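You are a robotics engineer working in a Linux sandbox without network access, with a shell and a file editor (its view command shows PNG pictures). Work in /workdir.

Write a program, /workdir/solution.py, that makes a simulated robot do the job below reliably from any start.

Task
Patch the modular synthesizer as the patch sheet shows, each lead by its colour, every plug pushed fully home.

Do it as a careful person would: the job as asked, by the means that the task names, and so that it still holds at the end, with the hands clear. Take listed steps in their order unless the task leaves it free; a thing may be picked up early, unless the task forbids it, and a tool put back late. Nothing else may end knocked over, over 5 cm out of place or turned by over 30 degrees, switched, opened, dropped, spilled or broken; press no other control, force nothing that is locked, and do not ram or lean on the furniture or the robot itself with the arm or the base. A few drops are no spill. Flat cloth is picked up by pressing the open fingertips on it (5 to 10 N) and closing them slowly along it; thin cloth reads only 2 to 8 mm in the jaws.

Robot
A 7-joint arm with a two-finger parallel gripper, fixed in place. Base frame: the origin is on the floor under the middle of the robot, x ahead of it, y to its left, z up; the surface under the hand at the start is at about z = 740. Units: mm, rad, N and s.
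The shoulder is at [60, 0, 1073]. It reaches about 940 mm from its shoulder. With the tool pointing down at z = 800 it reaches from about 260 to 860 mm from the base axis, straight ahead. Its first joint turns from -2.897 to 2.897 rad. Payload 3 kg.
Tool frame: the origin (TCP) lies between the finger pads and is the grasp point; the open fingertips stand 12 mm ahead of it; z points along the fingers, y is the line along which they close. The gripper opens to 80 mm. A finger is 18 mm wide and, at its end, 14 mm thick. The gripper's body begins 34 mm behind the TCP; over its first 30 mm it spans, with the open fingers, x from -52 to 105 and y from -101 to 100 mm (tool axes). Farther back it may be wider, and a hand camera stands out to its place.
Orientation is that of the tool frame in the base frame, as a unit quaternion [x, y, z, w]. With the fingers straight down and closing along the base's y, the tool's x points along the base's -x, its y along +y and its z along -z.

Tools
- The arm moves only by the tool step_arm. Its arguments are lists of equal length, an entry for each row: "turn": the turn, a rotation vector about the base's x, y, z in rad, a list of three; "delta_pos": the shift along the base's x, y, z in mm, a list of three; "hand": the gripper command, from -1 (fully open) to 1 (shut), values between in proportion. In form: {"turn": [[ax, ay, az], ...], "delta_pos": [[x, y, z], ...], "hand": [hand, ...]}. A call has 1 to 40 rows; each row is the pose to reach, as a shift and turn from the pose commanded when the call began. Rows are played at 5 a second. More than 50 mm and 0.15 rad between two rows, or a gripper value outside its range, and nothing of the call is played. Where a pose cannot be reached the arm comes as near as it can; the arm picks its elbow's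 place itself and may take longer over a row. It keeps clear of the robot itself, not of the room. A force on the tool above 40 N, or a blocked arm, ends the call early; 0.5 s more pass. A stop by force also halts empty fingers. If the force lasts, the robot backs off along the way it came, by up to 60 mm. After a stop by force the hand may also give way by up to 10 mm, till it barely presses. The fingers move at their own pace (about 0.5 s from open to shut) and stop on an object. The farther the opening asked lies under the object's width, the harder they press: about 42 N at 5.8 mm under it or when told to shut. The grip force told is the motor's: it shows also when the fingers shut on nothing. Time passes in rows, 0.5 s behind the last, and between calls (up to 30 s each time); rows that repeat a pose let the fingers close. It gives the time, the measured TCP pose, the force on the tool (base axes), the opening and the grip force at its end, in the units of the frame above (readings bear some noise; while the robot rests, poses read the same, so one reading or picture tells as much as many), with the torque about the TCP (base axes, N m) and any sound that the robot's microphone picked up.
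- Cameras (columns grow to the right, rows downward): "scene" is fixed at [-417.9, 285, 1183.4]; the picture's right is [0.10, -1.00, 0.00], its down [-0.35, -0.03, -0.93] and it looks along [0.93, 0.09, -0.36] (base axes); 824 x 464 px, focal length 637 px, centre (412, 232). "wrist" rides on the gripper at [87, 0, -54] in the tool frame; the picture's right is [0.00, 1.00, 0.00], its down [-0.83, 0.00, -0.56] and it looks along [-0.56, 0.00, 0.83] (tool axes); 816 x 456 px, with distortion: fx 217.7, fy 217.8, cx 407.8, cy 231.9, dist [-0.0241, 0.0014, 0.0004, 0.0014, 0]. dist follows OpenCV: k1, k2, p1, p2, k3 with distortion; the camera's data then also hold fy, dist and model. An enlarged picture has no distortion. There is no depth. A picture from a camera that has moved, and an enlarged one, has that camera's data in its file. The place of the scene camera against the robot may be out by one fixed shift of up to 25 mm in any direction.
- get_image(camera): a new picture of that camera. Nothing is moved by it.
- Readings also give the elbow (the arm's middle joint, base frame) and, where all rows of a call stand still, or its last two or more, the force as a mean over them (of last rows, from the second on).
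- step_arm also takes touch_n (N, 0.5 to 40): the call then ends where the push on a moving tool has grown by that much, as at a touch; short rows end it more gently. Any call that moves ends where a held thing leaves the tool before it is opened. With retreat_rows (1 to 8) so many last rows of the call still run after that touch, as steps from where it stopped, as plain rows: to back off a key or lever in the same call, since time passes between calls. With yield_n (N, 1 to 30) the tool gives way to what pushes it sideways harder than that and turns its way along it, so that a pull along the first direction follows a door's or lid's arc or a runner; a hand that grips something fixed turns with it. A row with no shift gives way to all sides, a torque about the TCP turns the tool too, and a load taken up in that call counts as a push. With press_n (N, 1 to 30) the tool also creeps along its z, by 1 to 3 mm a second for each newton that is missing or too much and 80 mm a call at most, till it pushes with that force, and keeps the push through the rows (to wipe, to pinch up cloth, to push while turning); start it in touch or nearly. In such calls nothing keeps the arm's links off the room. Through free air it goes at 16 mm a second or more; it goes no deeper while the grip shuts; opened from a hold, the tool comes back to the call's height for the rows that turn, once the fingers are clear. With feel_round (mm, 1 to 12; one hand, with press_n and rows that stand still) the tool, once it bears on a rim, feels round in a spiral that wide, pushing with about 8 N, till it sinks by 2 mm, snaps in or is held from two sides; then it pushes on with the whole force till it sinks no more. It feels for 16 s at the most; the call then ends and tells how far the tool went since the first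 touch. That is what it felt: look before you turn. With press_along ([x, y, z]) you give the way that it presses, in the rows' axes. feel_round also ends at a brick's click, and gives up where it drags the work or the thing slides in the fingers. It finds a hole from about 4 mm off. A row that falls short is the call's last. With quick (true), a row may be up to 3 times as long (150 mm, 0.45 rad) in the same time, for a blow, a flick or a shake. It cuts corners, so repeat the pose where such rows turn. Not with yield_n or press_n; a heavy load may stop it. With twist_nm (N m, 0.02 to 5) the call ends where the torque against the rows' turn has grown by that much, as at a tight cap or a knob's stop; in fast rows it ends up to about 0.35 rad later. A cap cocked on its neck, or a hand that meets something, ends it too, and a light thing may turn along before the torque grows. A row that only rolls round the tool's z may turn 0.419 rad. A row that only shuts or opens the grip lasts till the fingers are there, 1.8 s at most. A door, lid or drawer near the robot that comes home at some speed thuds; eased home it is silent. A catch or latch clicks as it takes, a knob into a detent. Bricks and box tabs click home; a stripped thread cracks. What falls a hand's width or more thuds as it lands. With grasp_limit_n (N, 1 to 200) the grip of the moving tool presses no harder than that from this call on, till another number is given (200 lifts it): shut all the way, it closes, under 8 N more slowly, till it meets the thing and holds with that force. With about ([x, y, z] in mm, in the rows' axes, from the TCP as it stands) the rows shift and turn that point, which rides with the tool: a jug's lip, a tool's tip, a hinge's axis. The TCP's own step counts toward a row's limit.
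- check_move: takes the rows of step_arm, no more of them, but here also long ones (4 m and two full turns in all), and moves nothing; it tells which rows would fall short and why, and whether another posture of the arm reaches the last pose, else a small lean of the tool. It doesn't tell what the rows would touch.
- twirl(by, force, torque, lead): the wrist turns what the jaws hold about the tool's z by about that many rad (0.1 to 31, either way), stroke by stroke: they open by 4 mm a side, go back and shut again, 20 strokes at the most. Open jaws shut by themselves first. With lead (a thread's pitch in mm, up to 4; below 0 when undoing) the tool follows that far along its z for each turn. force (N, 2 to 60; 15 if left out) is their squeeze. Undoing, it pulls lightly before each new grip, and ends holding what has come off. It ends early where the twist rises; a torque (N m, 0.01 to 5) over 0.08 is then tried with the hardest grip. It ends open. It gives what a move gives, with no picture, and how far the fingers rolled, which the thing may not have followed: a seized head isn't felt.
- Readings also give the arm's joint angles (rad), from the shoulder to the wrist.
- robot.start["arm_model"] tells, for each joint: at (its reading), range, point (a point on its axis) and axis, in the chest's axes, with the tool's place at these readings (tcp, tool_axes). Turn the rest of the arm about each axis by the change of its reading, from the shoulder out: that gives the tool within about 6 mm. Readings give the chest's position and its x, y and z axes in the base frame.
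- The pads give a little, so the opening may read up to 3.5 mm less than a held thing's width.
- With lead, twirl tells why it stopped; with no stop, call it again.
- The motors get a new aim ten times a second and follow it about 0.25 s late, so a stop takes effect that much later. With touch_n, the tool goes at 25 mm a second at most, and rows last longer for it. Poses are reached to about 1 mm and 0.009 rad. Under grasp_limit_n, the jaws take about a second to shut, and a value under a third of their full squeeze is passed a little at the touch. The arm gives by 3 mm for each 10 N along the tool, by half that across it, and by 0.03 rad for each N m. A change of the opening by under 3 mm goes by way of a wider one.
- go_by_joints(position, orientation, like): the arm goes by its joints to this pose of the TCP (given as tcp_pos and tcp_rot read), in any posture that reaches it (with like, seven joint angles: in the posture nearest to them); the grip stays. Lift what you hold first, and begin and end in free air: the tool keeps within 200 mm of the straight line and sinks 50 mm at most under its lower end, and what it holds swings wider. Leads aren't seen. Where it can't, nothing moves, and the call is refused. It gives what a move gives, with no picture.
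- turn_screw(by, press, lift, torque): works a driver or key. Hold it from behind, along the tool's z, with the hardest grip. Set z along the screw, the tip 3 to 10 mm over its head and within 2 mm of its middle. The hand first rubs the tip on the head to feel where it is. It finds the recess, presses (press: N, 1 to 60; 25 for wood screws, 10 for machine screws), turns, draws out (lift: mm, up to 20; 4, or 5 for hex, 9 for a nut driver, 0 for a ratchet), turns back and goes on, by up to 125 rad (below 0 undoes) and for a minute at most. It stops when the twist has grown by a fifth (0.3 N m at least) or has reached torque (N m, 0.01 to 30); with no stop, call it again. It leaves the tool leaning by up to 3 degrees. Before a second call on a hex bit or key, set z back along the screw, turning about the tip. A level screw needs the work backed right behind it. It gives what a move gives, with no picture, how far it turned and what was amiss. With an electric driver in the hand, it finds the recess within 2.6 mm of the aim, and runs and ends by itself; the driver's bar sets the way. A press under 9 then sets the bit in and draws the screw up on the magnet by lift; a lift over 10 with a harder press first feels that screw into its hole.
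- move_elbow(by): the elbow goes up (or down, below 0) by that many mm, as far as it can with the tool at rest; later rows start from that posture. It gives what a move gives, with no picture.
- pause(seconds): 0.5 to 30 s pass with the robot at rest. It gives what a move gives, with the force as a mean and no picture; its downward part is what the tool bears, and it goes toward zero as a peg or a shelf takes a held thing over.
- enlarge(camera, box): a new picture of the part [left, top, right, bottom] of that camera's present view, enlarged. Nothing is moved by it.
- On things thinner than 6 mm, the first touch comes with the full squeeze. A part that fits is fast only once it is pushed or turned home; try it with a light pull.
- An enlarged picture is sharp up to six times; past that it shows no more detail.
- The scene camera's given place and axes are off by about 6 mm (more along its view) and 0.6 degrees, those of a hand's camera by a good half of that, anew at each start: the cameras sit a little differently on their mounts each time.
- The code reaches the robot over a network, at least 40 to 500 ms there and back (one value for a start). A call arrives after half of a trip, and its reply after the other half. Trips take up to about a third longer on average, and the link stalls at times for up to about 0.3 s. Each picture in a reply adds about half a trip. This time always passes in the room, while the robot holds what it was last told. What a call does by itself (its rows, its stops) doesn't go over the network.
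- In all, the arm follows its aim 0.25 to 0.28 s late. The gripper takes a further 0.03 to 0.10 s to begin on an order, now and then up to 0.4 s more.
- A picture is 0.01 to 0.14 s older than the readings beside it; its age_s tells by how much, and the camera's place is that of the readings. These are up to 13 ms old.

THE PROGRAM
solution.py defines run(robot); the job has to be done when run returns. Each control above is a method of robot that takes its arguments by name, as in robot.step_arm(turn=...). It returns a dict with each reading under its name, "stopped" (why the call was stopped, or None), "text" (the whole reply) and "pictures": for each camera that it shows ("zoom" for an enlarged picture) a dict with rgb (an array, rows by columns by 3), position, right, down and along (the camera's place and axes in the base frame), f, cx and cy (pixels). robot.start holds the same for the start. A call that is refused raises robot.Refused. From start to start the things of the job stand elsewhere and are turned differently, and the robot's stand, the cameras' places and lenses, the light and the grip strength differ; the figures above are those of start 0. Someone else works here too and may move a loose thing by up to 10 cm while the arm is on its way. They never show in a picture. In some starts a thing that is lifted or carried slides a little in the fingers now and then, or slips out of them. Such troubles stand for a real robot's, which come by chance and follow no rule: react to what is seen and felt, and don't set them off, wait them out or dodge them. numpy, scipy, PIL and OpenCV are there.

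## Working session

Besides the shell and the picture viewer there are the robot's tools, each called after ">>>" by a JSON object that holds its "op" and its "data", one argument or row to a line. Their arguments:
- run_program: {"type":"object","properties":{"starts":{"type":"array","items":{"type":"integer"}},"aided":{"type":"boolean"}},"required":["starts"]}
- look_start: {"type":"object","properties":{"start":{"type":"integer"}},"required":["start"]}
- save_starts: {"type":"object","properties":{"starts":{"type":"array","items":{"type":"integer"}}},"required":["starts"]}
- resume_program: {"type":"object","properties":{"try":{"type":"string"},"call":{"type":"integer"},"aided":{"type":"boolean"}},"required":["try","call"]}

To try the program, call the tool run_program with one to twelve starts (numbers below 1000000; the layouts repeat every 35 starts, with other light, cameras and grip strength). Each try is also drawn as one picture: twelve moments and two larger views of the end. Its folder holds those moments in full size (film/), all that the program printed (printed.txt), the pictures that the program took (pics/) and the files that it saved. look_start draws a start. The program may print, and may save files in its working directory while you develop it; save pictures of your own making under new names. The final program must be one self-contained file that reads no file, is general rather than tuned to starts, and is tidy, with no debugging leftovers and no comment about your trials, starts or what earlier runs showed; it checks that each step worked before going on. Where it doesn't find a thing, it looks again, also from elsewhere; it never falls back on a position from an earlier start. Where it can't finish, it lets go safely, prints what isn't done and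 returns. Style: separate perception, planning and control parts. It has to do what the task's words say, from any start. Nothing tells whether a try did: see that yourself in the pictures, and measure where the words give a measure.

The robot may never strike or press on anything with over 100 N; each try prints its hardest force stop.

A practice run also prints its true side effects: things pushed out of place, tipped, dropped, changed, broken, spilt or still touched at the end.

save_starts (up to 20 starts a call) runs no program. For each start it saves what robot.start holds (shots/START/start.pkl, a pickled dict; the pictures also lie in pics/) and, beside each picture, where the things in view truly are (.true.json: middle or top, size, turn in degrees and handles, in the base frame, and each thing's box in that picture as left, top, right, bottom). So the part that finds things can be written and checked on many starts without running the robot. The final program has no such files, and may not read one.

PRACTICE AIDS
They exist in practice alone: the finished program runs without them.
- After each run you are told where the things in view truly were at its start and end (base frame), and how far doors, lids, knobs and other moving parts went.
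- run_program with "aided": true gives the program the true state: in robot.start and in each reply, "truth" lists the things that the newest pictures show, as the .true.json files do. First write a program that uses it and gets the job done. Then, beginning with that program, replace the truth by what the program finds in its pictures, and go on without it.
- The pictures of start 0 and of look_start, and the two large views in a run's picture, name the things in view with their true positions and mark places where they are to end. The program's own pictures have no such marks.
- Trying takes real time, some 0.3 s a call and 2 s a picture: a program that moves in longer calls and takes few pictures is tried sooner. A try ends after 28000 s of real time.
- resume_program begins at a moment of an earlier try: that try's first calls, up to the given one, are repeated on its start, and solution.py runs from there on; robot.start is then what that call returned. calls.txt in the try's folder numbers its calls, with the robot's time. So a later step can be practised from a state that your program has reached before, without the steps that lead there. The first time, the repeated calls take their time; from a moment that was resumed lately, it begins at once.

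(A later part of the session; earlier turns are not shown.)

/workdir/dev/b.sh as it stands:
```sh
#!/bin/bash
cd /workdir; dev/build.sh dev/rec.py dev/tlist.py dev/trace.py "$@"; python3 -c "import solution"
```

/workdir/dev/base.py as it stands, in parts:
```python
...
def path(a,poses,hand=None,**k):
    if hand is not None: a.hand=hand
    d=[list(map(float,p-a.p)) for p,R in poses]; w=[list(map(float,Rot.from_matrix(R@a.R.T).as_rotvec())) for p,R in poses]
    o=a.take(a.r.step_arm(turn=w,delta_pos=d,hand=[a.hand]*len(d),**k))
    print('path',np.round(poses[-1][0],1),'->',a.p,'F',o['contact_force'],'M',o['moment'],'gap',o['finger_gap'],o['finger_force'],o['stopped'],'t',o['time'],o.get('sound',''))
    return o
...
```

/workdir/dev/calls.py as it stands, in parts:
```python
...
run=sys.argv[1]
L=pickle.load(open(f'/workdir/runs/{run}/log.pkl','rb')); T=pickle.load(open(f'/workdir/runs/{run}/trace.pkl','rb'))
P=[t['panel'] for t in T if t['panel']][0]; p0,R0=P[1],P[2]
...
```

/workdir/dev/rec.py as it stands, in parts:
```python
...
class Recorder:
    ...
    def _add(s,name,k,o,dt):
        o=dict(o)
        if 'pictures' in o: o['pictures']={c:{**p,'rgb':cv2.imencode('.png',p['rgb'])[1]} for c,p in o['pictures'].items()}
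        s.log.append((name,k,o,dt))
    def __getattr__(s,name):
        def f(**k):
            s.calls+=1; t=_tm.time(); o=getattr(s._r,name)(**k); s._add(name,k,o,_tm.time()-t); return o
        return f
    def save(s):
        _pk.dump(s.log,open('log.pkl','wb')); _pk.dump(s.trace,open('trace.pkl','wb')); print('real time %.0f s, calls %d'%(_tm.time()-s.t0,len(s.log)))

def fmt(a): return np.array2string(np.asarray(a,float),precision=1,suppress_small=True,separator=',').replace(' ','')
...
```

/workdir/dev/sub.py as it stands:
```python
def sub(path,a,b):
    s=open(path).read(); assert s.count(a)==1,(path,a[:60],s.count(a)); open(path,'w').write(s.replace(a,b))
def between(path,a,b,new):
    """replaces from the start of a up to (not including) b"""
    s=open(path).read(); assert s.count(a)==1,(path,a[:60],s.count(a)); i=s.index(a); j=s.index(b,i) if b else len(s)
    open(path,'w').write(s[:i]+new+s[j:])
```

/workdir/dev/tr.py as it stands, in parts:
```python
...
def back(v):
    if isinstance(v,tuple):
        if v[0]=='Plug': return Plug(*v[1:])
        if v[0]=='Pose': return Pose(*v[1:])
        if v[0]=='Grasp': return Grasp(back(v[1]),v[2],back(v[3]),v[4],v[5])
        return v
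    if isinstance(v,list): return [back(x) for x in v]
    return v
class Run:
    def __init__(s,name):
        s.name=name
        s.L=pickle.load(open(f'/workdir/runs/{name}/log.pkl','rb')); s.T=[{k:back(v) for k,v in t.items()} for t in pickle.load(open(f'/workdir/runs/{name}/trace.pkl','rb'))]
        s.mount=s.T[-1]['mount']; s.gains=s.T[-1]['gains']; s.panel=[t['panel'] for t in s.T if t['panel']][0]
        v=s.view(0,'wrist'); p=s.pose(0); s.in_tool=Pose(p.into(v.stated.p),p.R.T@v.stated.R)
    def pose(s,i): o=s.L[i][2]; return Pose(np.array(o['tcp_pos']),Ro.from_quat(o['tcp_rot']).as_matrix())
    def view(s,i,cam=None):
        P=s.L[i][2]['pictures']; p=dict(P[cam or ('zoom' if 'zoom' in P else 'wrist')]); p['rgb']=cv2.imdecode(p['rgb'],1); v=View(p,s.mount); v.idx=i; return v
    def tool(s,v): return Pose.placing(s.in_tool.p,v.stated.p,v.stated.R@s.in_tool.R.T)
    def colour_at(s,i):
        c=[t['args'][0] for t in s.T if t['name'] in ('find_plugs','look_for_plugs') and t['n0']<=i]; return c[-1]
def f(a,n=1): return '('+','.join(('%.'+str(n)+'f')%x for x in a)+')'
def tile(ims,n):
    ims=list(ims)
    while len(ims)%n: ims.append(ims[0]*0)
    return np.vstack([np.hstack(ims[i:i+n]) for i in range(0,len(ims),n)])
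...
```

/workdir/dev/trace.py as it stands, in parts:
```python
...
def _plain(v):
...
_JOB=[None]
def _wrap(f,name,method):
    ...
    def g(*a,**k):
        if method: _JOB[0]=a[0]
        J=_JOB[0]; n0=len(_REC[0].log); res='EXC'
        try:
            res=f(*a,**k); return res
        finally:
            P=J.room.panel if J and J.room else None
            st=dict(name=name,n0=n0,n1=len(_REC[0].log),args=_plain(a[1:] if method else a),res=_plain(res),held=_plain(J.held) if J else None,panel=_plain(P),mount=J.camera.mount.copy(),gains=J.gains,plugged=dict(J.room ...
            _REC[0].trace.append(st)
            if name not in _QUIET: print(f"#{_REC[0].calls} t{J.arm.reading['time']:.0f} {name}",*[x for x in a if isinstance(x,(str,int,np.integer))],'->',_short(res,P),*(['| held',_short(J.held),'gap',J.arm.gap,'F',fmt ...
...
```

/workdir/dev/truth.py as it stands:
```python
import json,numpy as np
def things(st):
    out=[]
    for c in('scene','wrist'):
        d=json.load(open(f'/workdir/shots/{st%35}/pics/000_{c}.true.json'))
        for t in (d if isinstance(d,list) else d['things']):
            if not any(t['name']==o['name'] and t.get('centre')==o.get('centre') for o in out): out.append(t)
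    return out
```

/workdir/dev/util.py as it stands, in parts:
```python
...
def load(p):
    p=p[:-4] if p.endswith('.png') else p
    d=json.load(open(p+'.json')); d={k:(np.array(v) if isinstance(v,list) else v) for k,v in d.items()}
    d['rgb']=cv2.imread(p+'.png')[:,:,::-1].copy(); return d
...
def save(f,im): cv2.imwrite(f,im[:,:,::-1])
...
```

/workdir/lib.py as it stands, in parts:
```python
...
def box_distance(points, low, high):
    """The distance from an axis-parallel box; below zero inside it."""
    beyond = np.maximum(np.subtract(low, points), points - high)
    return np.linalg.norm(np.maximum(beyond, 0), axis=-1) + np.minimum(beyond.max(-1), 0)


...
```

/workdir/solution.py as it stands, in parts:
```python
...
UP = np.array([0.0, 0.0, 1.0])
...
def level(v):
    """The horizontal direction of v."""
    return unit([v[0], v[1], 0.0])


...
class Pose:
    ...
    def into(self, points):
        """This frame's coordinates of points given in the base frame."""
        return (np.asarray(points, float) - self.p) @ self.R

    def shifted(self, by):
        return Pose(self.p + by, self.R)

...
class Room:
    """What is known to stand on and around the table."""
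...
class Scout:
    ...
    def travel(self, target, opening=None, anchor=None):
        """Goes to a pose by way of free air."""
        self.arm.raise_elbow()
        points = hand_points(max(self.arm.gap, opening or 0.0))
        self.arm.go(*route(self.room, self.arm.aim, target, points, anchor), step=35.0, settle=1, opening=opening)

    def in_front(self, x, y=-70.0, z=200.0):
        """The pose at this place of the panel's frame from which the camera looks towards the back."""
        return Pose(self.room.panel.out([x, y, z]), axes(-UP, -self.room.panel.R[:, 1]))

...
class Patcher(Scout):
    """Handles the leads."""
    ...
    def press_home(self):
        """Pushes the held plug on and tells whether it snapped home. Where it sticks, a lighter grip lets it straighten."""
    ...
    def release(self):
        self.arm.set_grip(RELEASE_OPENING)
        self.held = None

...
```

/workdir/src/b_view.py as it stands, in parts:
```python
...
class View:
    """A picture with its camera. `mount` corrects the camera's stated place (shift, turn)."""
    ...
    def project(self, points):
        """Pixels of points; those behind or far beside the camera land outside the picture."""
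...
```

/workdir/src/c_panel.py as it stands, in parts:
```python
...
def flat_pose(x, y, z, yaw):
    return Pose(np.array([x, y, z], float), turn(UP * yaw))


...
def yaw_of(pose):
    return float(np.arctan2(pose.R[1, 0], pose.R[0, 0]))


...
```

```bash
cd /workdir; python3 - <<'E'
import sys; sys.path.insert(0,'dev')
from sub import *
sub('dev/rec.py',"_pk.dump(s.log,open('log.pkl','wb'));","[_pk.dump(s.log[k:k+100],open('log_%02d.pkl'%(k//100),'wb')) for k in range(0,len(s.log),100)];")
sub('dev/rec.py',"s.calls+=1; t=_tm.time();","if s.log[-1][2].get('time',0)>s.log[0][2]['time']+1700: raise TimeoutError('dev limit')\n            s.calls+=1; t=_tm.time();")
sub('dev/tr.py',"s.L=pickle.load(open(f'/workdir/runs/{name}/log.pkl','rb'));","s.L=load_log(name);")
sub('dev/tr.py',"class Run:","def load_log(name):\n    import glob\n    return [x for p in sorted(glob.glob(f'/workdir/runs/{name}/log*.pkl')) for x in pickle.load(open(p,'rb'))]\nclass Run:")
sub('dev/calls.py',"L=pickle.load(open(f'/workdir/runs/{run}/log.pkl','rb'));","import glob; L=[x for p in sorted(glob.glob(f'/workdir/runs/{run}/log*.pkl')) for x in pickle.load(open(p,'rb'))];")
sub('dev/trace.py',"aim=_plain(J.arm.aim))","aim=_plain(J.arm.aim),opening=J.arm.opening,others=J.room.others.data if P and name=='survey' else None,sightings=_cp.deepcopy(J.sightings))")
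E
cat > dev/resume.py <<'E'
"""usage: resume.py RUN CALL snippet.py  -> builds solution.py that restores the state at CALL and runs snippet's go(J)"""
import sys,pickle,base64,subprocess
run,call,snip=sys.argv[1],int(sys.argv[2]),sys.argv[3]
T=pickle.load(open(f'/workdir/runs/{run}/trace.pkl','rb'))
t=dict([t for t in T if t['n1']<=call+1][-1]); print(t['name'],t['n1']-1)
t['others']=next((x['others'] for x in T if x.get('others') is not None),None); t['args']=t['res']=None
open('/workdir/dev/_state.py','w').write(f'''

import base64 as _b64
_S=_pk.loads(_b64.b64decode({base64.b64encode(pickle.dumps(t))!r}))
def _back(v): return None if v is None else (Plug if v[0]=='Plug' else Pose)(*v[1:])
def _run(robot):
    robot.start=dict(robot.start); robot.start['pictures']={{'wrist':robot._r.get_image(camera='wrist')['pictures']['wrist']}}; robot.log.clear(); robot._add('start',{{}},robot.start,0)
    J=Patcher(robot); _JOB[0]=J; J.camera.mount=_S['mount']; J.gains=_S['gains']; J.room=Room(_back(_S['panel']),_back(_S['sheet'])); J.room.plugged=_S['plugged']
    if _S['others'] is not None: J.room.others=cKDTree(_S['others'])
    J.patch={{'blue':(0,3),'red':(5,6),'green':(1,9),'orange':(8,12),'purple':(11,13)}}; J.sightings=_S.get('sightings') or {{c:[] for c in J.patch}}
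    J.held=_back(_S['held']); J.arm.aim=_back(_S['aim']); J.arm.opening=_S.get('opening',0.0 if J.held else 22.0)
    go(J)
'''+open(snip).read())
subprocess.run(['/workdir/dev/b.sh','dev/_state.py'])
E
cat > dev/x1.py <<'E'
def show(J,tag,colour='green'):
    o=J.arm.robot.get_image(camera='wrist'); J.arm.robot.get_image(camera='scene'); P=J.room.panel
    print(tag,fmt(P.into(J.arm.pose.p)),'F',fmt(J.arm.force),J.arm.reading.get('heard'),[(fmt(P.into(t['centre'])),t['tilt']) for t in o['truth'] if t['name']==colour+' patch plug'])
def go(J):
    show(J,'start'); print(J.press_home()); show(J,'pressed'); J.release(); show(J,'released')
    ahead,here=level(J.arm.aim.R[:,0]),J.arm.aim
    J.arm.go(here.shifted(UP*25+ahead*4),step=15.); show(J,'25')
    J.arm.go(here.shifted(UP*70+ahead*30),step=15.); show(J,'70')
    J.room.plugged[1]='green'
    J.arm.go(here.shifted(UP*120+ahead*30)); show(J,'120')
    J.travel(J.in_front(-150),22.); show(J,'away')
E
python3 dev/resume.py 016_start33 212 dev/x1.py; sed -n 205,222p runs/016_start33/calls.txt | tr '\n' ';'
```

```text
find_hole 212
205 352.3 s step_arm;206 354.5 s step_arm;207 354.6 s enlarge;208 356.5 s step_arm;209 356.6 s enlarge;210 356.7 s enlarge;211 358.4 s step_arm;212 360.2 s step_arm;213 362.1 s step_arm;214 362.9 s step_arm;215 364.3 s step_arm;216 366.1 s step_arm;217 371.4 s step_arm;218 371.4 s enlarge;219 373.3 s step_arm;220 373.4 s enlarge;221 376.2 s step_arm;222 376.2 s get_image;
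```

>>> {"op": "resume_program", "data": {
  "try": "016_start33",
  "call": 212,
  "aided": true
}}

```text
start 33: the program ran to its end; ended at 374 s after 22 calls; force stops 0; side effects: green patch a on the floor; green patch b on the floor; picture: runs/017_start33/film.png
truly, at the start (base frame, mm): blue patch lead middle [364.0, 487.0, 742.0]; blue patch plug middle [266.0, 430.0, 745.0], turned -48.0 degrees; blue patch plug middle [296.0, 396.0, 745.0], turned -48.0 degrees; red patch lead middle [521.0, 472.0, 742.0]; red patch plug middle [408.0, 459.0, 745.0], turned -72.0 degrees; red patch plug middle [423.0, 416.0, 745.0], turned -72.0 degrees; green patch lead middle [471.0, 180.0, 742.0]; green patch plug middle [327.0, 311.0, 745.0], turned -136.0 degrees; green patch plug middle [614.0, 49.0, 745.0], turned -136.0 degrees; orange patch lead middle [871.0, 193.0, 761.0]; orange patch plug middle [824.0, 135.0, 745.0], turned -25.0 degrees; orange patch plug middle [865.0, 111.0, 745.0], turned -29.0 degrees; purple patch lead middle [809.0, 130.0, 744.0]; purple patch plug middle [733.0, 47.0, 745.0], turned -31.0 degrees; purple patch plug middle [772.0, 23.0, 745.0], turned -31.0 degrees; address label middle [320.0, 600.0, 815.0], turned -45.0 degrees
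truly, at the end (base frame, mm): blue patch lead middle [469.0, 360.0, 804.0]; blue patch plug middle [543.0, 328.0, 804.0], turned 4.0 degrees; blue patch plug middle [485.0, 360.0, 803.0], turned 68.0 degrees; red patch lead middle [565.0, 325.0, 852.0]; red patch plug middle [515.0, 279.0, 803.0], turned 37.0 degrees; red patch plug middle [600.0, 296.0, 803.0], turned 141.0 degrees; green patch lead middle [331.0, 93.0, 12.0]; green patch plug middle [235.0, 146.0, 6.0], turned -35.0 degrees; orange patch lead middle [871.0, 193.0, 761.0]; orange patch plug middle [824.0, 135.0, 745.0], turned -25.0 degrees; orange patch plug middle [865.0, 111.0, 745.0], turned -29.0 degrees; purple patch lead middle [809.0, 130.0, 744.0]; purple patch plug middle [733.0, 47.0, 745.0], turned -31.0 degrees; purple patch plug middle [772.0, 23.0, 745.0], turned -31.0 degrees; modular synthesizer middle [609.0, 277.0, 768.0], turned -29.0 degrees; address label middle [320.0, 600.0, 815.0], turned -45.0 degrees
                                                                                                                                                                                                                                                                                                                                                                                                                                                                                                                                                                                                                                                                                                                                                                                                                                                                                                                                                                                                                                                                                                                                                                                                                                                                                                                                                                                                                                        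                                                                                                                                                                                                                                                                                                                                                                                                                                                                                                                                                                                                                                                                                                                                                                                                                                                                                                                                                                                                                                                                                                                                          
RESULT 5 t 373.2
```

```bash
cd /workdir; grep -v '^ *$' runs/017_start33/printed.txt | cut -c1-220; cd dev; python3 - <<'E'
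from tr import *
L=load_log('017_start33'); ims=[]
for n,k,o,dt in L[1:]:
    if n=='get_image':
        im=cv2.imdecode(o['pictures'][k['camera']]['rgb'],1)
        ims.append(cv2.resize(im[100:400,230:600] if k['camera']=='wrist' else im[60:360,230:600],(370,300)))
save('/workdir/v/x.png',tile(ims[0::2][:4]+ims[1::2][:4]+ims[0::2][4:6]+ims[1::2][4:6],4))
for n,k,o,dt in L[1:]:
    if n=='step_arm': print([l for l in o['text'].split('\n') if 'heard' in l or 'stopped' in l])
E
```

```text
start [-114.6,-15.3,32.5] F [-1.8,-0.2,7.8] None [('[-116.4,-15.3,16.2]', 1), ('[-159.,-182.5,-209.8]', 7)]
True
pressed [-114.5,-15.2,27.4] F [1.4,-1.6,7.4] None [('[-116.4,-15.3,11.2]', 0), ('[-158.5,-183.4,-212.8]', 7)]
released [-114.6,-15.1,27.5] F [0.7,0.8,-0.9] None [('[-116.4,-15.3,11.2]', 0), ('[-159.9,-183.,-212.8]', 7)]
25 [-111.3,-14.5,49.] F [0.,-0.1,0.] None [('[-116.4,-15.3,11.2]', 1), ('[-159.9,-183.,-211.8]', 7)]
70 [-84.9,-14.2,94.5] F [-0.4,-0.5,0.] pop [('[-70.3,-15.8,62.2]', 21), ('[-157.3,-179.3,-176.8]', 9)]
120 [-85.7,-14.9,144.8] F [-0.7,-0.1,-1.2] None [('[-81.5,-6.,111.2]', 18), ('[-154.,-183.2,-138.8]', 10)]
away [-150.3,-69.7,199.2] F [-0.3,0.,0.2] thud, thud, thud [('[-263.7,-296.3,-785.8]', 87), ('[-170.6,-174.1,-785.8]', 90)]
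real time 30 s, calls 22
RESULT 5 t 373.2
['heard: snap', "stopped in row 7: the force on the tool changed by as much as was asked; the commanded pose now lies on the row's line, as far along as the tool got"]
[]
[]
[]
['heard: pop']
[]
['heard: thud, thud, thud']
```

View /workdir/v/x.png

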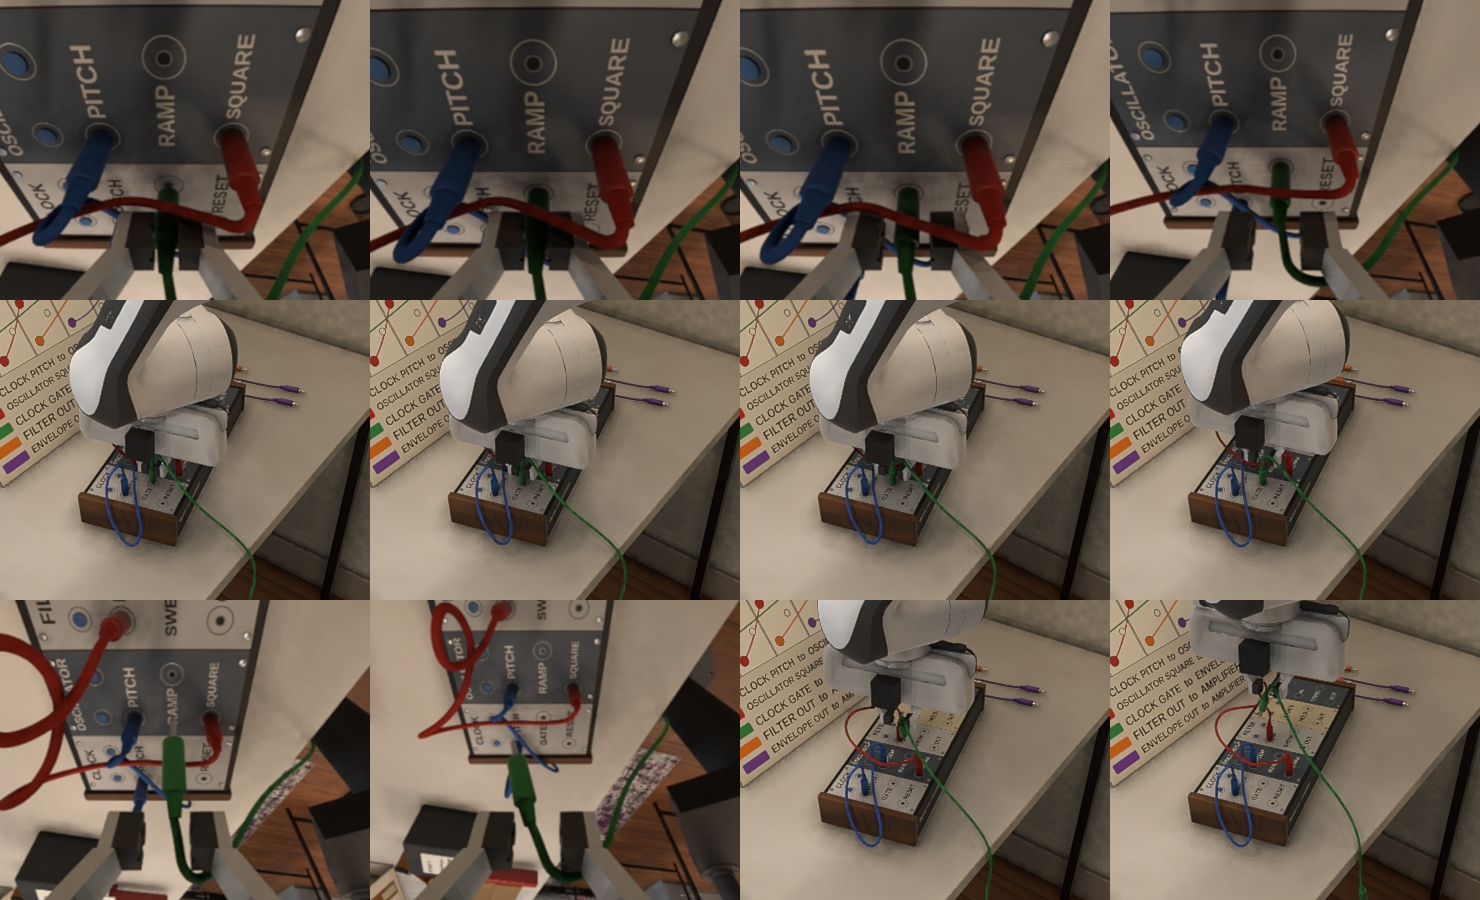

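```bash
cd /workdir; cat > dev/x1.py <<'E'
def show(J,tag,colour='green'):
    R=J.arm.robot; o=R.enlarge(camera='wrist',box=[300,290,540,424]); P=J.room.panel
    v=View(_SC[0]); c=v.project(J.arm.pose.p); R.enlarge(camera='scene',box=[int(c[0]-69),int(c[1]-39),int(c[0]+69),int(c[1]+39)])
    print(tag,fmt(P.into(J.arm.pose.p)),'F',fmt(J.arm.force),J.arm.reading.get('heard'),[(fmt(P.into(t['centre'])),t['tilt']) for t in o['truth'] if t['name']==colour+' patch plug'])
_SC=[]
def go(J):
    _SC.append(J.arm.robot.get_image(camera='scene')['pictures']['scene'])
    print(J.press_home()); J.release(); show(J,'released')
    ahead,here=level(J.arm.aim.R[:,0]),J.arm.aim
    J.arm.go(here.shifted(UP*18+ahead*4),step=15.); show(J,'18')
    for k in range(1,12):
        J.arm.go(here.shifted(UP*(18+4*k)+ahead*(4+2.3*k))); print(k,fmt(J.arm.force),J.arm.reading.get('heard'))
        if k in (3,11): show(J,k)
E
python3 dev/resume.py 016_start33 212 dev/x1.py
```

```text
find_hole 212
```

>>> {"op": "resume_program", "data": {
  "try": "016_start33",
  "call": 212,
  "aided": true
}}

```text
start 33: the program ran to its end; ended at 376 s after 25 calls; force stops 0; side effects: none; picture: runs/018_start33/film.png
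truly, at the start (base frame, mm): blue patch lead middle [364.0, 487.0, 742.0]; blue patch plug middle [266.0, 430.0, 745.0], turned -48.0 degrees; blue patch plug middle [296.0, 396.0, 745.0], turned -48.0 degrees; red patch lead middle [521.0, 472.0, 742.0]; red patch plug middle [408.0, 459.0, 745.0], turned -72.0 degrees; red patch plug middle [423.0, 416.0, 745.0], turned -72.0 degrees; green patch lead middle [471.0, 180.0, 742.0]; green patch plug middle [327.0, 311.0, 745.0], turned -136.0 degrees; green patch plug middle [614.0, 49.0, 745.0], turned -136.0 degrees; orange patch lead middle [871.0, 193.0, 761.0]; orange patch plug middle [824.0, 135.0, 745.0], turned -25.0 degrees; orange patch plug middle [865.0, 111.0, 745.0], turned -29.0 degrees; purple patch lead middle [809.0, 130.0, 744.0]; purple patch plug middle [733.0, 47.0, 745.0], turned -31.0 degrees; purple patch plug middle [772.0, 23.0, 745.0], turned -31.0 degrees; address label middle [320.0, 600.0, 815.0], turned -45.0 degrees
truly, at the end (base frame, mm): blue patch lead middle [469.0, 360.0, 804.0]; blue patch plug middle [543.0, 328.0, 804.0], turned 4.0 degrees; blue patch plug middle [485.0, 360.0, 803.0], turned 68.0 degrees; red patch lead middle [570.0, 324.0, 855.0]; red patch plug middle [515.0, 279.0, 803.0], turned 34.0 degrees; red patch plug middle [600.0, 296.0, 803.0], turned 141.0 degrees; green patch lead middle [422.0, 238.0, 752.0]; green patch plug middle [501.0, 319.0, 803.0], turned -95.0 degrees; green patch plug middle [381.0, 194.0, 579.0], turned -176.0 degrees; orange patch plug middle [865.0, 111.0, 745.0], turned -29.0 degrees; purple patch lead middle [809.0, 130.0, 744.0]; purple patch plug middle [733.0, 47.0, 745.0], turned -31.0 degrees; purple patch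 plug middle [772.0, 23.0, 745.0], turned -31.0 degrees; modular synthesizer middle [609.0, 277.0, 768.0], turned -29.0 degrees; patch sheet middle [803.0, 466.0, 873.0], turned -44.0 degrees; address label middle [320.0, 600.0, 815.0], turned -45.0 degrees
                                                                                                                                                                                                                                                                                                                                                                                                                                                                                                                                                                                                                                                                                                                                                                                                                                                                                                                                                                                                                                                                                                                                                                                                                                                                                                                                                                                                                                                                                                                                                                                                                                                                                                                                                                                                                                                                                                                                                                                                                                                                                                                                                                                                                              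                                                                                                                                                                                                                                                                                                                                                    
RESULT 4 t 375.3
```

```bash
cd /workdir; grep -v '^ *$' runs/018_start33/printed.txt | cut -c1-150; cd dev; python3 - <<'E'
from tr import *
L=load_log('018_start33'); ims=[]
for n,k,o,dt in L[1:]:
    if n=='enlarge':
        im=cv2.imdecode(o['pictures']['zoom']['rgb'],1)
        ims.append(cv2.resize((255*(im/255.)**0.65).astype(np.uint8),(640,360)))
save('/workdir/v/x.png',tile(ims,2))
E
```

```text
True
released [-114.6,-15.1,27.5] F [-0.5,0.2,0.] None [('[-116.4,-15.3,11.2]', 0), ('[-159.9,-183.,-212.8]', 7)]
18 [-111.5,-15.2,42.2] F [0.1,0.2,0.3] None [('[-116.4,-15.3,11.2]', 0), ('[-159.9,-183.,-212.8]', 7)]
1 [-0.5,0.3,0.1] None
2 [0.6,1.7,-0.5] None
3 [0.,2.5,-0.9] None
3 [-104.8,-14.3,54.] F [0.,2.5,-0.9] None [('[-116.4,-15.3,11.2]', 0), ('[-159.9,-183.,-212.8]', 7)]
4 [-0.9,2.5,-0.7] None
5 [-1.4,2.2,-1.5] None
6 [0.2,0.2,0.6] None
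7 [0.4,0.1,0.1] None
8 [0.,0.,0.5] None
9 [-0.1,0.,-0.1] None
10 [-0.1,0.3,0.] None
11 [0.5,0.8,0.3] None
11 [-85.7,-14.8,85.8] F [0.5,0.8,0.3] None [('[-116.4,-15.3,11.2]', 0), ('[-159.9,-183.,-212.8]', 7)]
real time 31 s, calls 25
RESULT 4 t 375.3
```

View /workdir/v/x.png

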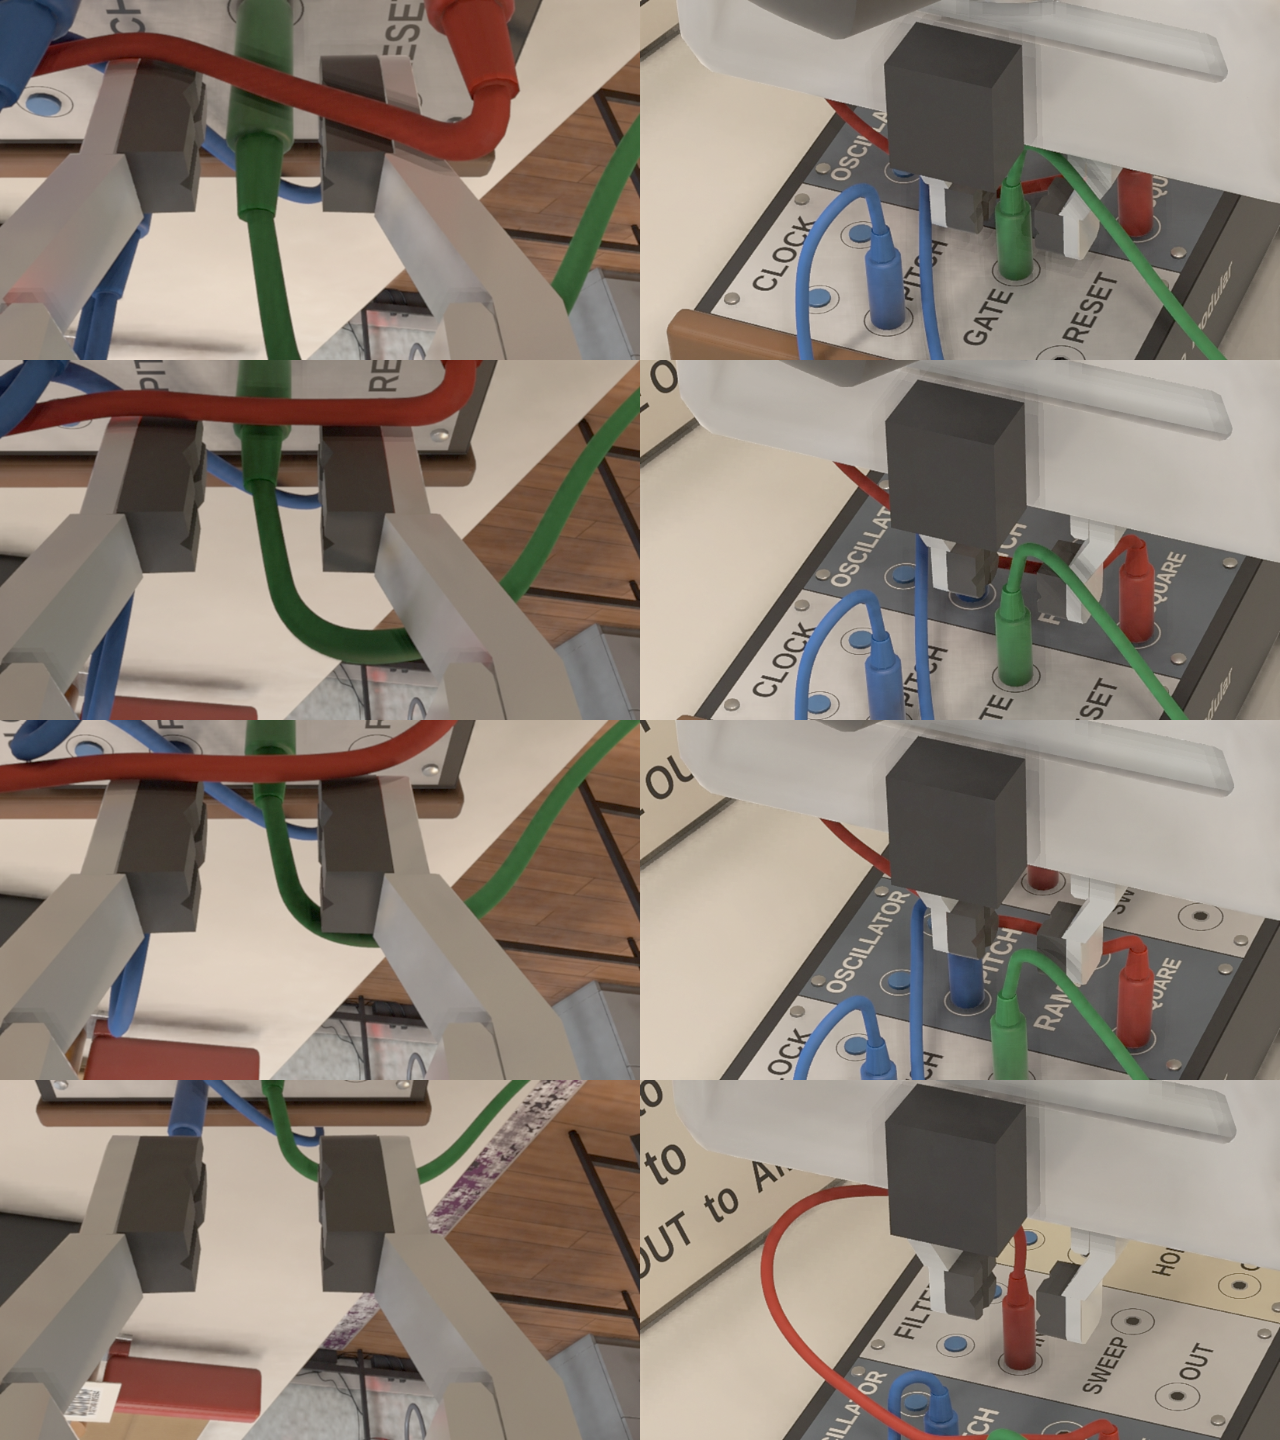

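```bash
cd /workdir; grep -v '^ *$' runs/016_start30/printed.txt | awk '{n=substr($1,2)+0} (n>=100&&n<=160)||(n>=290&&n<=315)||(n>=590&&n<=606)' | cut -c1-150; echo; grep -v '^ *$' runs/016_start1/printed.txt | awk '{n=substr($1,2)+0} (n>=25&&n<=60)' | cut -c1-150; cd dev; ls -la *.pkl | head -30 | awk '{print $5,$9}' | tr '\n' ' '; python3 - <<'E'
from tr import *
for name in ('016_start30','016_start33','016_start28','016_start1'):
    T=pickle.load(open(f'/workdir/runs/{name}/trace.pkl','rb')); last=None; print('\n',name,end=' ')
    for t in T:
        P=back(t['panel'])
        if P and (last is None or np.linalg.norm(P.p-last.p)>3 or abs(yaw_of(P)-yaw_of(last))>.02): print(t['n1'],t['name'],f(P.p),'%.1f'%np.degrees(yaw_of(P)),end='; '); last=P
E
```

```text
#100 t170 stand_upright red 5 -> None | held P[2.4,-0.8,41.7][0.09,0,1.0] gap 10.0 F [0.2,-0.6,-0.7]
#108 t179 overlook -> None | held P[3.5,-0.2,38.1][0,0.01,1.0]s0.84 gap 9.5 F [0.2,5.5,-6.3]
#111 t183 line_up red 5 -> [-85.5,-43.4,38.3] | held P[3.5,-0.2,38.1][0,0.01,1.0]s0.84 gap 9.5 F [-0.3,-0.6,0.]
#113 t187 find_hole -> True | held P[3.5,-0.2,38.1][0,0.01,1.0]s0.84 gap 9.5 F [0.8,-0.5,1.8]
#120 t195 line_up red 5 -> [-85.3,-43.5,38.3] | held P[3.5,-0.2,38.1][0,0.01,1.0]s0.84 gap 9.7 F [-0.8,0.,0.4]
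#123 t203 sweep_round -> None | held P[3.5,-0.2,38.1][0,0.01,1.0]s0.84 gap 9.7 F [-0.7,0.,-0.3]
#125 t207 find_hole -> True | held P[3.5,-0.2,38.1][0,0.01,1.0]s0.84 gap 9.7 F [-0.5,-1.2,-0.1]
#132 t215 line_up red 5 -> [-85.9,-43.2,38.2] | held P[3.5,-0.2,38.1][0,0.01,1.0]s0.84 gap 9.9 F [1.1,-0.3,-0.8]
#135 t224 sweep_round -> None | held P[3.5,-0.2,38.1][0,0.01,1.0]s0.84 gap 9.9 F [-0.3,0.,-0.8]
#137 t227 find_hole -> True | held P[3.5,-0.2,38.1][0,0.01,1.0]s0.84 gap 9.9 F [0.4,0.1,0.2]
#147 t241 line_up red 5 -> [-86.8,-28.7,24.6] | held P[10.2,-0.5,26.9][-0.21,0.01,0.98]s0.41 gap 9.9 F [-0.4,0.4,-0.9]
#149 t245 find_hole -> True | held P[10.2,-0.5,26.9][-0.21,0.01,0.98]s0.41 gap 9.9 F [-0.9,0.5,1.3]
#156 t253 line_up red 5 -> [-86.8,-27.9,23.8] | held P[11.1,-0.5,26.3][-0.21,0,0.98]s0.47 gap 9.8 F [0.8,-0.1,-0.1]
#159 t261 sweep_round -> None | held P[11.1,-0.5,26.3][-0.21,0,0.98]s0.47 gap 9.8 F [-0.9,-0.1,-0.5]
#295 t483 look_for_plugs red -> [[P[-225.6,-41.5,-46.6][-0.46,-0.89,-0.0]s0.87] []]
#295 t483 plan_grasp -> G(c3.3,o18,roll-11,pitch0,P[34.1,0.,10.9][1.0,0,0.0])
#297 t487 plan_grasp -> G(c2.9,o18,roll-11,pitch0,P[34.5,0.,10.2][1.0,0,-0.01])
#300 t492 close_on -> EXC
#303 t496 overlook -> None
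#307 t501 look_for_plugs red -> [[P[-225.5,-41.,-46.6][-0.47,-0.88,-0.0]s0.85] []]
#307 t501 plan_grasp -> G(c4.8,o48,roll-3,pitch-10,P[26.,0.,6.7][0.99,0,-0.12])
#309 t508 plan_grasp -> G(c4.6,o48,roll-3,pitch-10,P[32.1,0.,7.1][1.0,0,-0.1])
#312 t512 close_on -> EXC
#315 t518 overlook -> None
#590 t995 line_up purple 13 -> [151.7,-15.2,39.6] | held P[3.1,-0.6,39.5][0.01,0,1.0]s0.79 gap 9.9 F [0.7,0.3,0.]
#592 t999 find_hole -> True | held P[3.1,-0.6,39.5][0.01,0,1.0]s0.79 gap 9.9 F [-2.1,2.1,8.3]
#599 t1007 line_up purple 13 -> [151.6,-15.1,36.4] | held P[3.5,-0.3,36.1][0.02,0.01,1.0]s0.81 gap 9.8 F [-0.9,0.6,0.3]
#602 t1015 sweep_round -> None | held P[3.5,-0.3,36.1][0.02,0.01,1.0]s0.81 gap 9.8 F [0.,0.4,-0.6]
#604 t1018 find_hole -> True | held P[3.5,-0.3,36.1][0.02,0.01,1.0]s0.81 gap 9.8 F [-0.3,0.5,8.3]

#25 t37 look_for_plugs blue -> [[P[-288.1,8.3,-46.6][0.08,-1.0,-0.0]s0.88 P[-333.8,4.4,-46.6][0.08,-1.0,-0.01]s0.86] []]
#25 t37 plan_grasp -> G(c3.7,o48,roll0,pitch0,P[34.7,0.,6.6][1.0,0,0.0])
#25 t37 plan_grasp -> None
#27 t44 plan_grasp -> G(c3.7,o48,roll0,pitch0,P[34.6,0.,6.9][1.0,0,0.01])
#30 t50 close_on -> EXC
#33 t55 overlook -> None
#37 t60 look_for_plugs blue -> [[P[-288.3,8.7,-46.5][0.08,-1.0,0.0]s0.86 P[-333.9,4.9,-46.6][0.09,-1.0,0.0]s0.85] []]
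#37 t60 plan_grasp -> G(c5.3,o44,roll-5,pitch0,P[32.3,0.,7.1][1.0,0,-0.09])
#37 t60 plan_grasp -> None
#39 t68 plan_grasp -> G(c5.6,o44,roll-5,pitch0,P[31.9,0.,7.8][1.0,0,-0.08])
#43 t77 close_on -> None | held P[31.9,0.1,9.3][1.0,0,-0.08] gap 9.5 F [0.3,-0.1,-0.3]
#50 t92 stand_upright blue 0 -> None | held P[-4.5,-0.5,50.7][0.09,0,1.0] gap 10.0 F [0.,0.8,-1.]
#55 t97 line_up blue 0 -> [-154.,12.2,38.6] | held P[-3.4,-0.7,38.8][-0.18,0,0.98]s0.85 gap 10.0 F [-0.4,-0.2,-0.2]
#57 t101 find_hole -> True | held P[-3.4,-0.7,38.8][-0.18,0,0.98]s0.85 gap 10.0 F [0.7,0.,1.1]
356 cal10.pkl 356 cal13.pkl 356 cal19.pkl 356 cal20.pkl 356 cal23.pkl 356 cal30.pkl 356 cal33.pkl 356 cal4.pkl 356 cal8.pkl 356 cal9.pkl 515 calb10.pkl 515 calb11.pkl 515 calb19.pkl 515 calb20.pkl 515 calb27.pkl 515 calb30.pkl 515 calb33.pkl 515 calb8.pkl 278 sheet10.pkl 278 sheet13.pkl 278 sheet19.pkl 278 sheet20.pkl 278 sheet23.pkl 278 sheet30.pkl 278 sheet33.pkl 278 sheet4.pkl 278 sheet8.pkl 278 sheet9.pkl 
 016_start30 22 survey (508.2,218.2,791.0) -41.4; 109 overlook (500.3,213.4,791.0) -38.0; 368 overlook (494.4,209.0,791.0) -35.2; 681 overlook (476.9,193.8,791.0) -26.7; 
 016_start33 22 survey (637.0,293.8,791.8) -41.6; 109 overlook (610.5,276.8,791.8) -29.7; 
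 016_start28 22 survey (443.4,222.6,793.7) -52.8; 
 016_start1 22 survey (434.4,236.0,790.7) -49.1; 
```

```bash
cd /workdir/dev; python3 - <<'E'
from tr import *
from truth import things
import json
rough=json.load(open('rough.json'))
for st in range(35):
    T=things(st); S=[t for t in T if t['name']=='modular synthesizer']
    if not S:
        x=rough[str(st)][1]; P=flat_pose(*x[1][:2],792,np.radians(x[2]))
    else: P=flat_pose(*S[0]['centre'][:2],792,np.radians(S[0]['yaw']))
    out=[]
    for t in T:
        if t['name'].endswith('lead'):
            c=P.into(t['centre']); d=box_distance(c*[1,1,0],[-179,-73,-99],[179,73,99])
            if d<45 or t['centre'][2]>743: out.append(f"{t['name'][0]}{f(c[:2],0)} d{d:.0f} z{t['centre'][2]:.0f}")
    lab=[t['centre'] for t in T if t['name']=='address label']
    if out: print(st,'*'*(not S),'yaw %.0f'%np.degrees(yaw_of(P)),*out)
print([t for t in things(30) if 'red' in t['name']])
E
ls ../shots/30/pics; cat > x1.py <<'E'
def go(J):
    P=J.room.panel; R=J.arm.robot
    def show(tag):
        o=R.get_image(camera='wrist'); v=View(R.get_image(camera='scene')['pictures']['scene']); c=v.project(P.out([-190,30,-20])); R.enlarge(camera='scene',box=[int(c[0]-110),int(c[1]-62),int(c[0]+110),int(c[1]+62)])
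        print(tag,fmt(P.into(J.arm.pose.p)),'F',fmt(J.arm.force@P.R),J.arm.reading.get('heard'),[(t['name'][:3],fmt(P.into(t['centre'])),t.get('tilt')) for t in o['truth'] if 'red' in t['name'] or 'synth' in t['name']])
    show('start'); here=J.arm.aim
    for k in range(1,8):
        J.arm.go(here.shifted(UP*15*k),settle=1); print(k,fmt(J.arm.force@P.R))
        if k in (3,7): show(k)
E
cd ..; python3 dev/resume.py 016_start30 100 dev/x1.py
```

```text
0  yaw -49 o(216,90) d41 z742
2 * yaw -49 o(213,91) d39 z742
4  yaw -37 o(246,-81) d68 z744
7  yaw -52 g(-65,-113) d40 z742
9  yaw -60 b(-373,58) d194 z744 o(201,196) d125 z754
10  yaw -49 o(170,136) d63 z767 p(224,12) d45 z742
11 * yaw -43 r(-181,57) d2 z742
12  yaw -53 r(-222,21) d43 z743
13 * yaw -49 r(-253,-16) d74 z747 o(223,-4) d44 z742
14  yaw -42 r(-193,42) d14 z742
16  yaw -87 r(-264,79) d85 z744 o(201,80) d23 z743
18  yaw -38 r(-198,68) d19 z742
19  yaw -45 r(-213,37) d34 z742
20  yaw -46 o(242,56) d63 z745
21  yaw -46 g(5,-116) d43 z742 o(214,99) d44 z742
23  yaw -49 o(211,42) d32 z742
24 * yaw -42 r(-210,21) d31 z742
25  yaw -40 o(203,28) d24 z742
26 * yaw -42 o(207,-79) d28 z742
27  yaw -141 o(214,80) d36 z742 p(227,217) d152 z744
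29 * yaw -86 o(181,-58) d2 z742
30 * yaw -41 r(-201,84) d25 z742
31  yaw -43 p(238,-44) d59 z744
32  yaw -94 o(203,-48) d24 z742
33 * yaw -41 r(-212,59) d33 z742 o(235,79) d56 z761 p(230,-10) d51 z744
34  yaw -50 r(-216,51) d37 z743 g(123,-108) d35 z742
[{'name': 'red patch lead', 'centre': [410.0, 408.0, 742.0], 'corners': [[320.0, 396.0, 745.0], [337.0, 354.0, 745.0], [481.0, 416.0, 743.0], [471.0, 449.0, 742.0]], 'top_z': 745.0, 'box': [222, 342, 329, 394]}, {'name': 'red patch plug', 'centre': [298.0, 388.0, 745.0], 'size': [11.0, 11.0, 50.0], 'yaw': -68.0, 'tilt': 90, 'foot_top_z': [740.0, 751.0], 'box': [297, 390, 330, 409]}, {'name': 'red patch plug', 'centre': [315.0, 345.0, 745.0], 'size': [11.0, 11.0, 50.0], 'yaw': -68.0, 'tilt': 90, 'foot_top_z': [740.0, 751.0], 'box': [329, 375, 361, 393]}]
000_scene.json
000_scene.png
000_scene.true.json
000_wrist.json
000_wrist.png
000_wrist.true.json
stand_upright 100
```

>>> {"op": "resume_program", "data": {
  "try": "016_start30",
  "call": 100,
  "aided": true
}}

```text
start 30: the program ran to its end; ended at 178 s after 17 calls; force stops 0; side effects: red patch a is still touched; red patch lead is still touched; picture: runs/019_start30/film.png
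truly, at the start (base frame, mm): blue patch lead middle [400.0, 594.0, 742.0]; blue patch plug middle [316.0, 528.0, 745.0], turned -40.0 degrees; blue patch plug middle [350.0, 498.0, 745.0], turned -40.0 degrees; red patch lead middle [410.0, 408.0, 742.0]; red patch plug middle [298.0, 388.0, 745.0], turned -68.0 degrees; red patch plug middle [315.0, 345.0, 745.0], turned -68.0 degrees; green patch lead middle [369.0, 158.0, 742.0]; green patch plug middle [246.0, 308.0, 745.0], turned -143.0 degrees; green patch plug middle [493.0, 9.0, 745.0], turned -144.0 degrees; orange patch plug middle [611.0, 1.0, 745.0], turned -30.0 degrees; orange patch plug middle [650.0, -23.0, 745.0], turned -30.0 degrees; purple patch lead middle [752.0, -51.0, 742.0]; purple patch plug middle [649.0, -97.0, 745.0], turned -54.0 degrees; purple patch plug middle [676.0, -134.0, 745.0], turned -54.0 degrees; address label middle [214.0, 564.0, 815.0], turned -45.0 degrees; label feeder middle [232.0, 583.0, 777.0], turned -45.0 degrees
truly, at the end (base frame, mm): blue patch lead middle [449.0, 353.0, 864.0]; blue patch plug middle [454.0, 282.0, 803.0], turned 22.0 degrees; blue patch plug middle [404.0, 326.0, 803.0], turned 13.0 degrees; red patch lead middle [385.0, 364.0, 826.0]; red patch plug middle [337.0, 308.0, 916.0], turned 58.0 degrees; red patch plug middle [319.0, 337.0, 746.0], turned 114.0 degrees; green patch lead middle [369.0, 158.0, 742.0]; green patch plug middle [246.0, 308.0, 745.0], turned -143.0 degrees; green patch plug middle [493.0, 9.0, 745.0], turned -144.0 degrees; orange patch plug middle [611.0, 1.0, 745.0], turned -30.0 degrees; orange patch plug middle [650.0, -23.0, 745.0], turned -30.0 degrees; purple patch lead middle [752.0, -51.0, 742.0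]; purple patch plug middle [649.0, -97.0, 745.0], turned -54.0 degrees; purple patch plug middle [676.0, -134.0, 745.0], turned -54.0 degrees; modular synthesizer middle [509.0, 218.0, 768.0], turned -41.0 degrees; address label middle [214.0, 564.0, 815.0], turned -45.0 degrees
                                                                                                                                                                                                                                                                                                                                                                                                                                                                                                                                                                                                                                                                                                                                                                                                                                                                                                                                                                                                                                                                                                                                                                                                                                                                                                                                                                                                                                                                                                                                                                                                                                                                                                                                                                                                                                                                                                                                                                                                                                                                                                                                                                                                       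                                                                                                                                                                                                                                                                                                                                                                           
RESULT 2 t 178.0
```

```bash
cd /workdir; grep -v '^ *$' runs/019_start30/printed.txt | cut -c1-250; cd dev; python3 - <<'E'
from tr import *
L=load_log('019_start30'); ims=[]
for n,k,o,dt in L[1:]:
    if n=='enlarge' or k.get('camera')=='wrist':
        im=cv2.imdecode(list(o['pictures'].values())[0]['rgb'],1)
        ims.append(cv2.resize((255*(im/255.)**0.75).astype(np.uint8),(640,360)))
save('/workdir/v/x.png',tile(ims,2))
E
```

```text
start [-191.3,-45.6,33.2] F [0.3,0.1,-0.2] None [('red', '[-202.7,38.,5.]', None), ('red', '[-188.8,-45.8,21.]', 3), ('red', '[-223.6,-35.1,-45.]', 90), ('mod', '[-0.3,0.4,-23.]', 0)]
1 [-0.2,-0.8,-0.6]
2 [0.5,-0.1,-0.2]
3 [0.3,0.5,0.5]
3 [-191.1,-45.5,78.6] F [0.3,0.5,0.5] None [('red', '[-195.2,32.5,22.]', None), ('red', '[-188.8,-45.8,67.]', 3), ('red', '[-221.5,-36.,-45.]', 90), ('mod', '[-0.3,0.4,-23.]', 0)]
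4 [0.2,0.1,-1.2]
5 [0.,0.4,-0.4]
6 [0.1,1.4,-1.1]
7 [1.7,3.4,-5.3]
7 [-190.3,-46.4,137.3] F [1.7,3.4,-5.3] None [('red', '[-189.2,27.2,35.]', None), ('red', '[-188.2,-46.6,125.]', 2), ('red', '[-220.8,-36.7,-45.]', 90), ('mod', '[0.4,-0.3,-23.]', 0)]
real time 21 s, calls 17
RESULT 2 t 178.0
```

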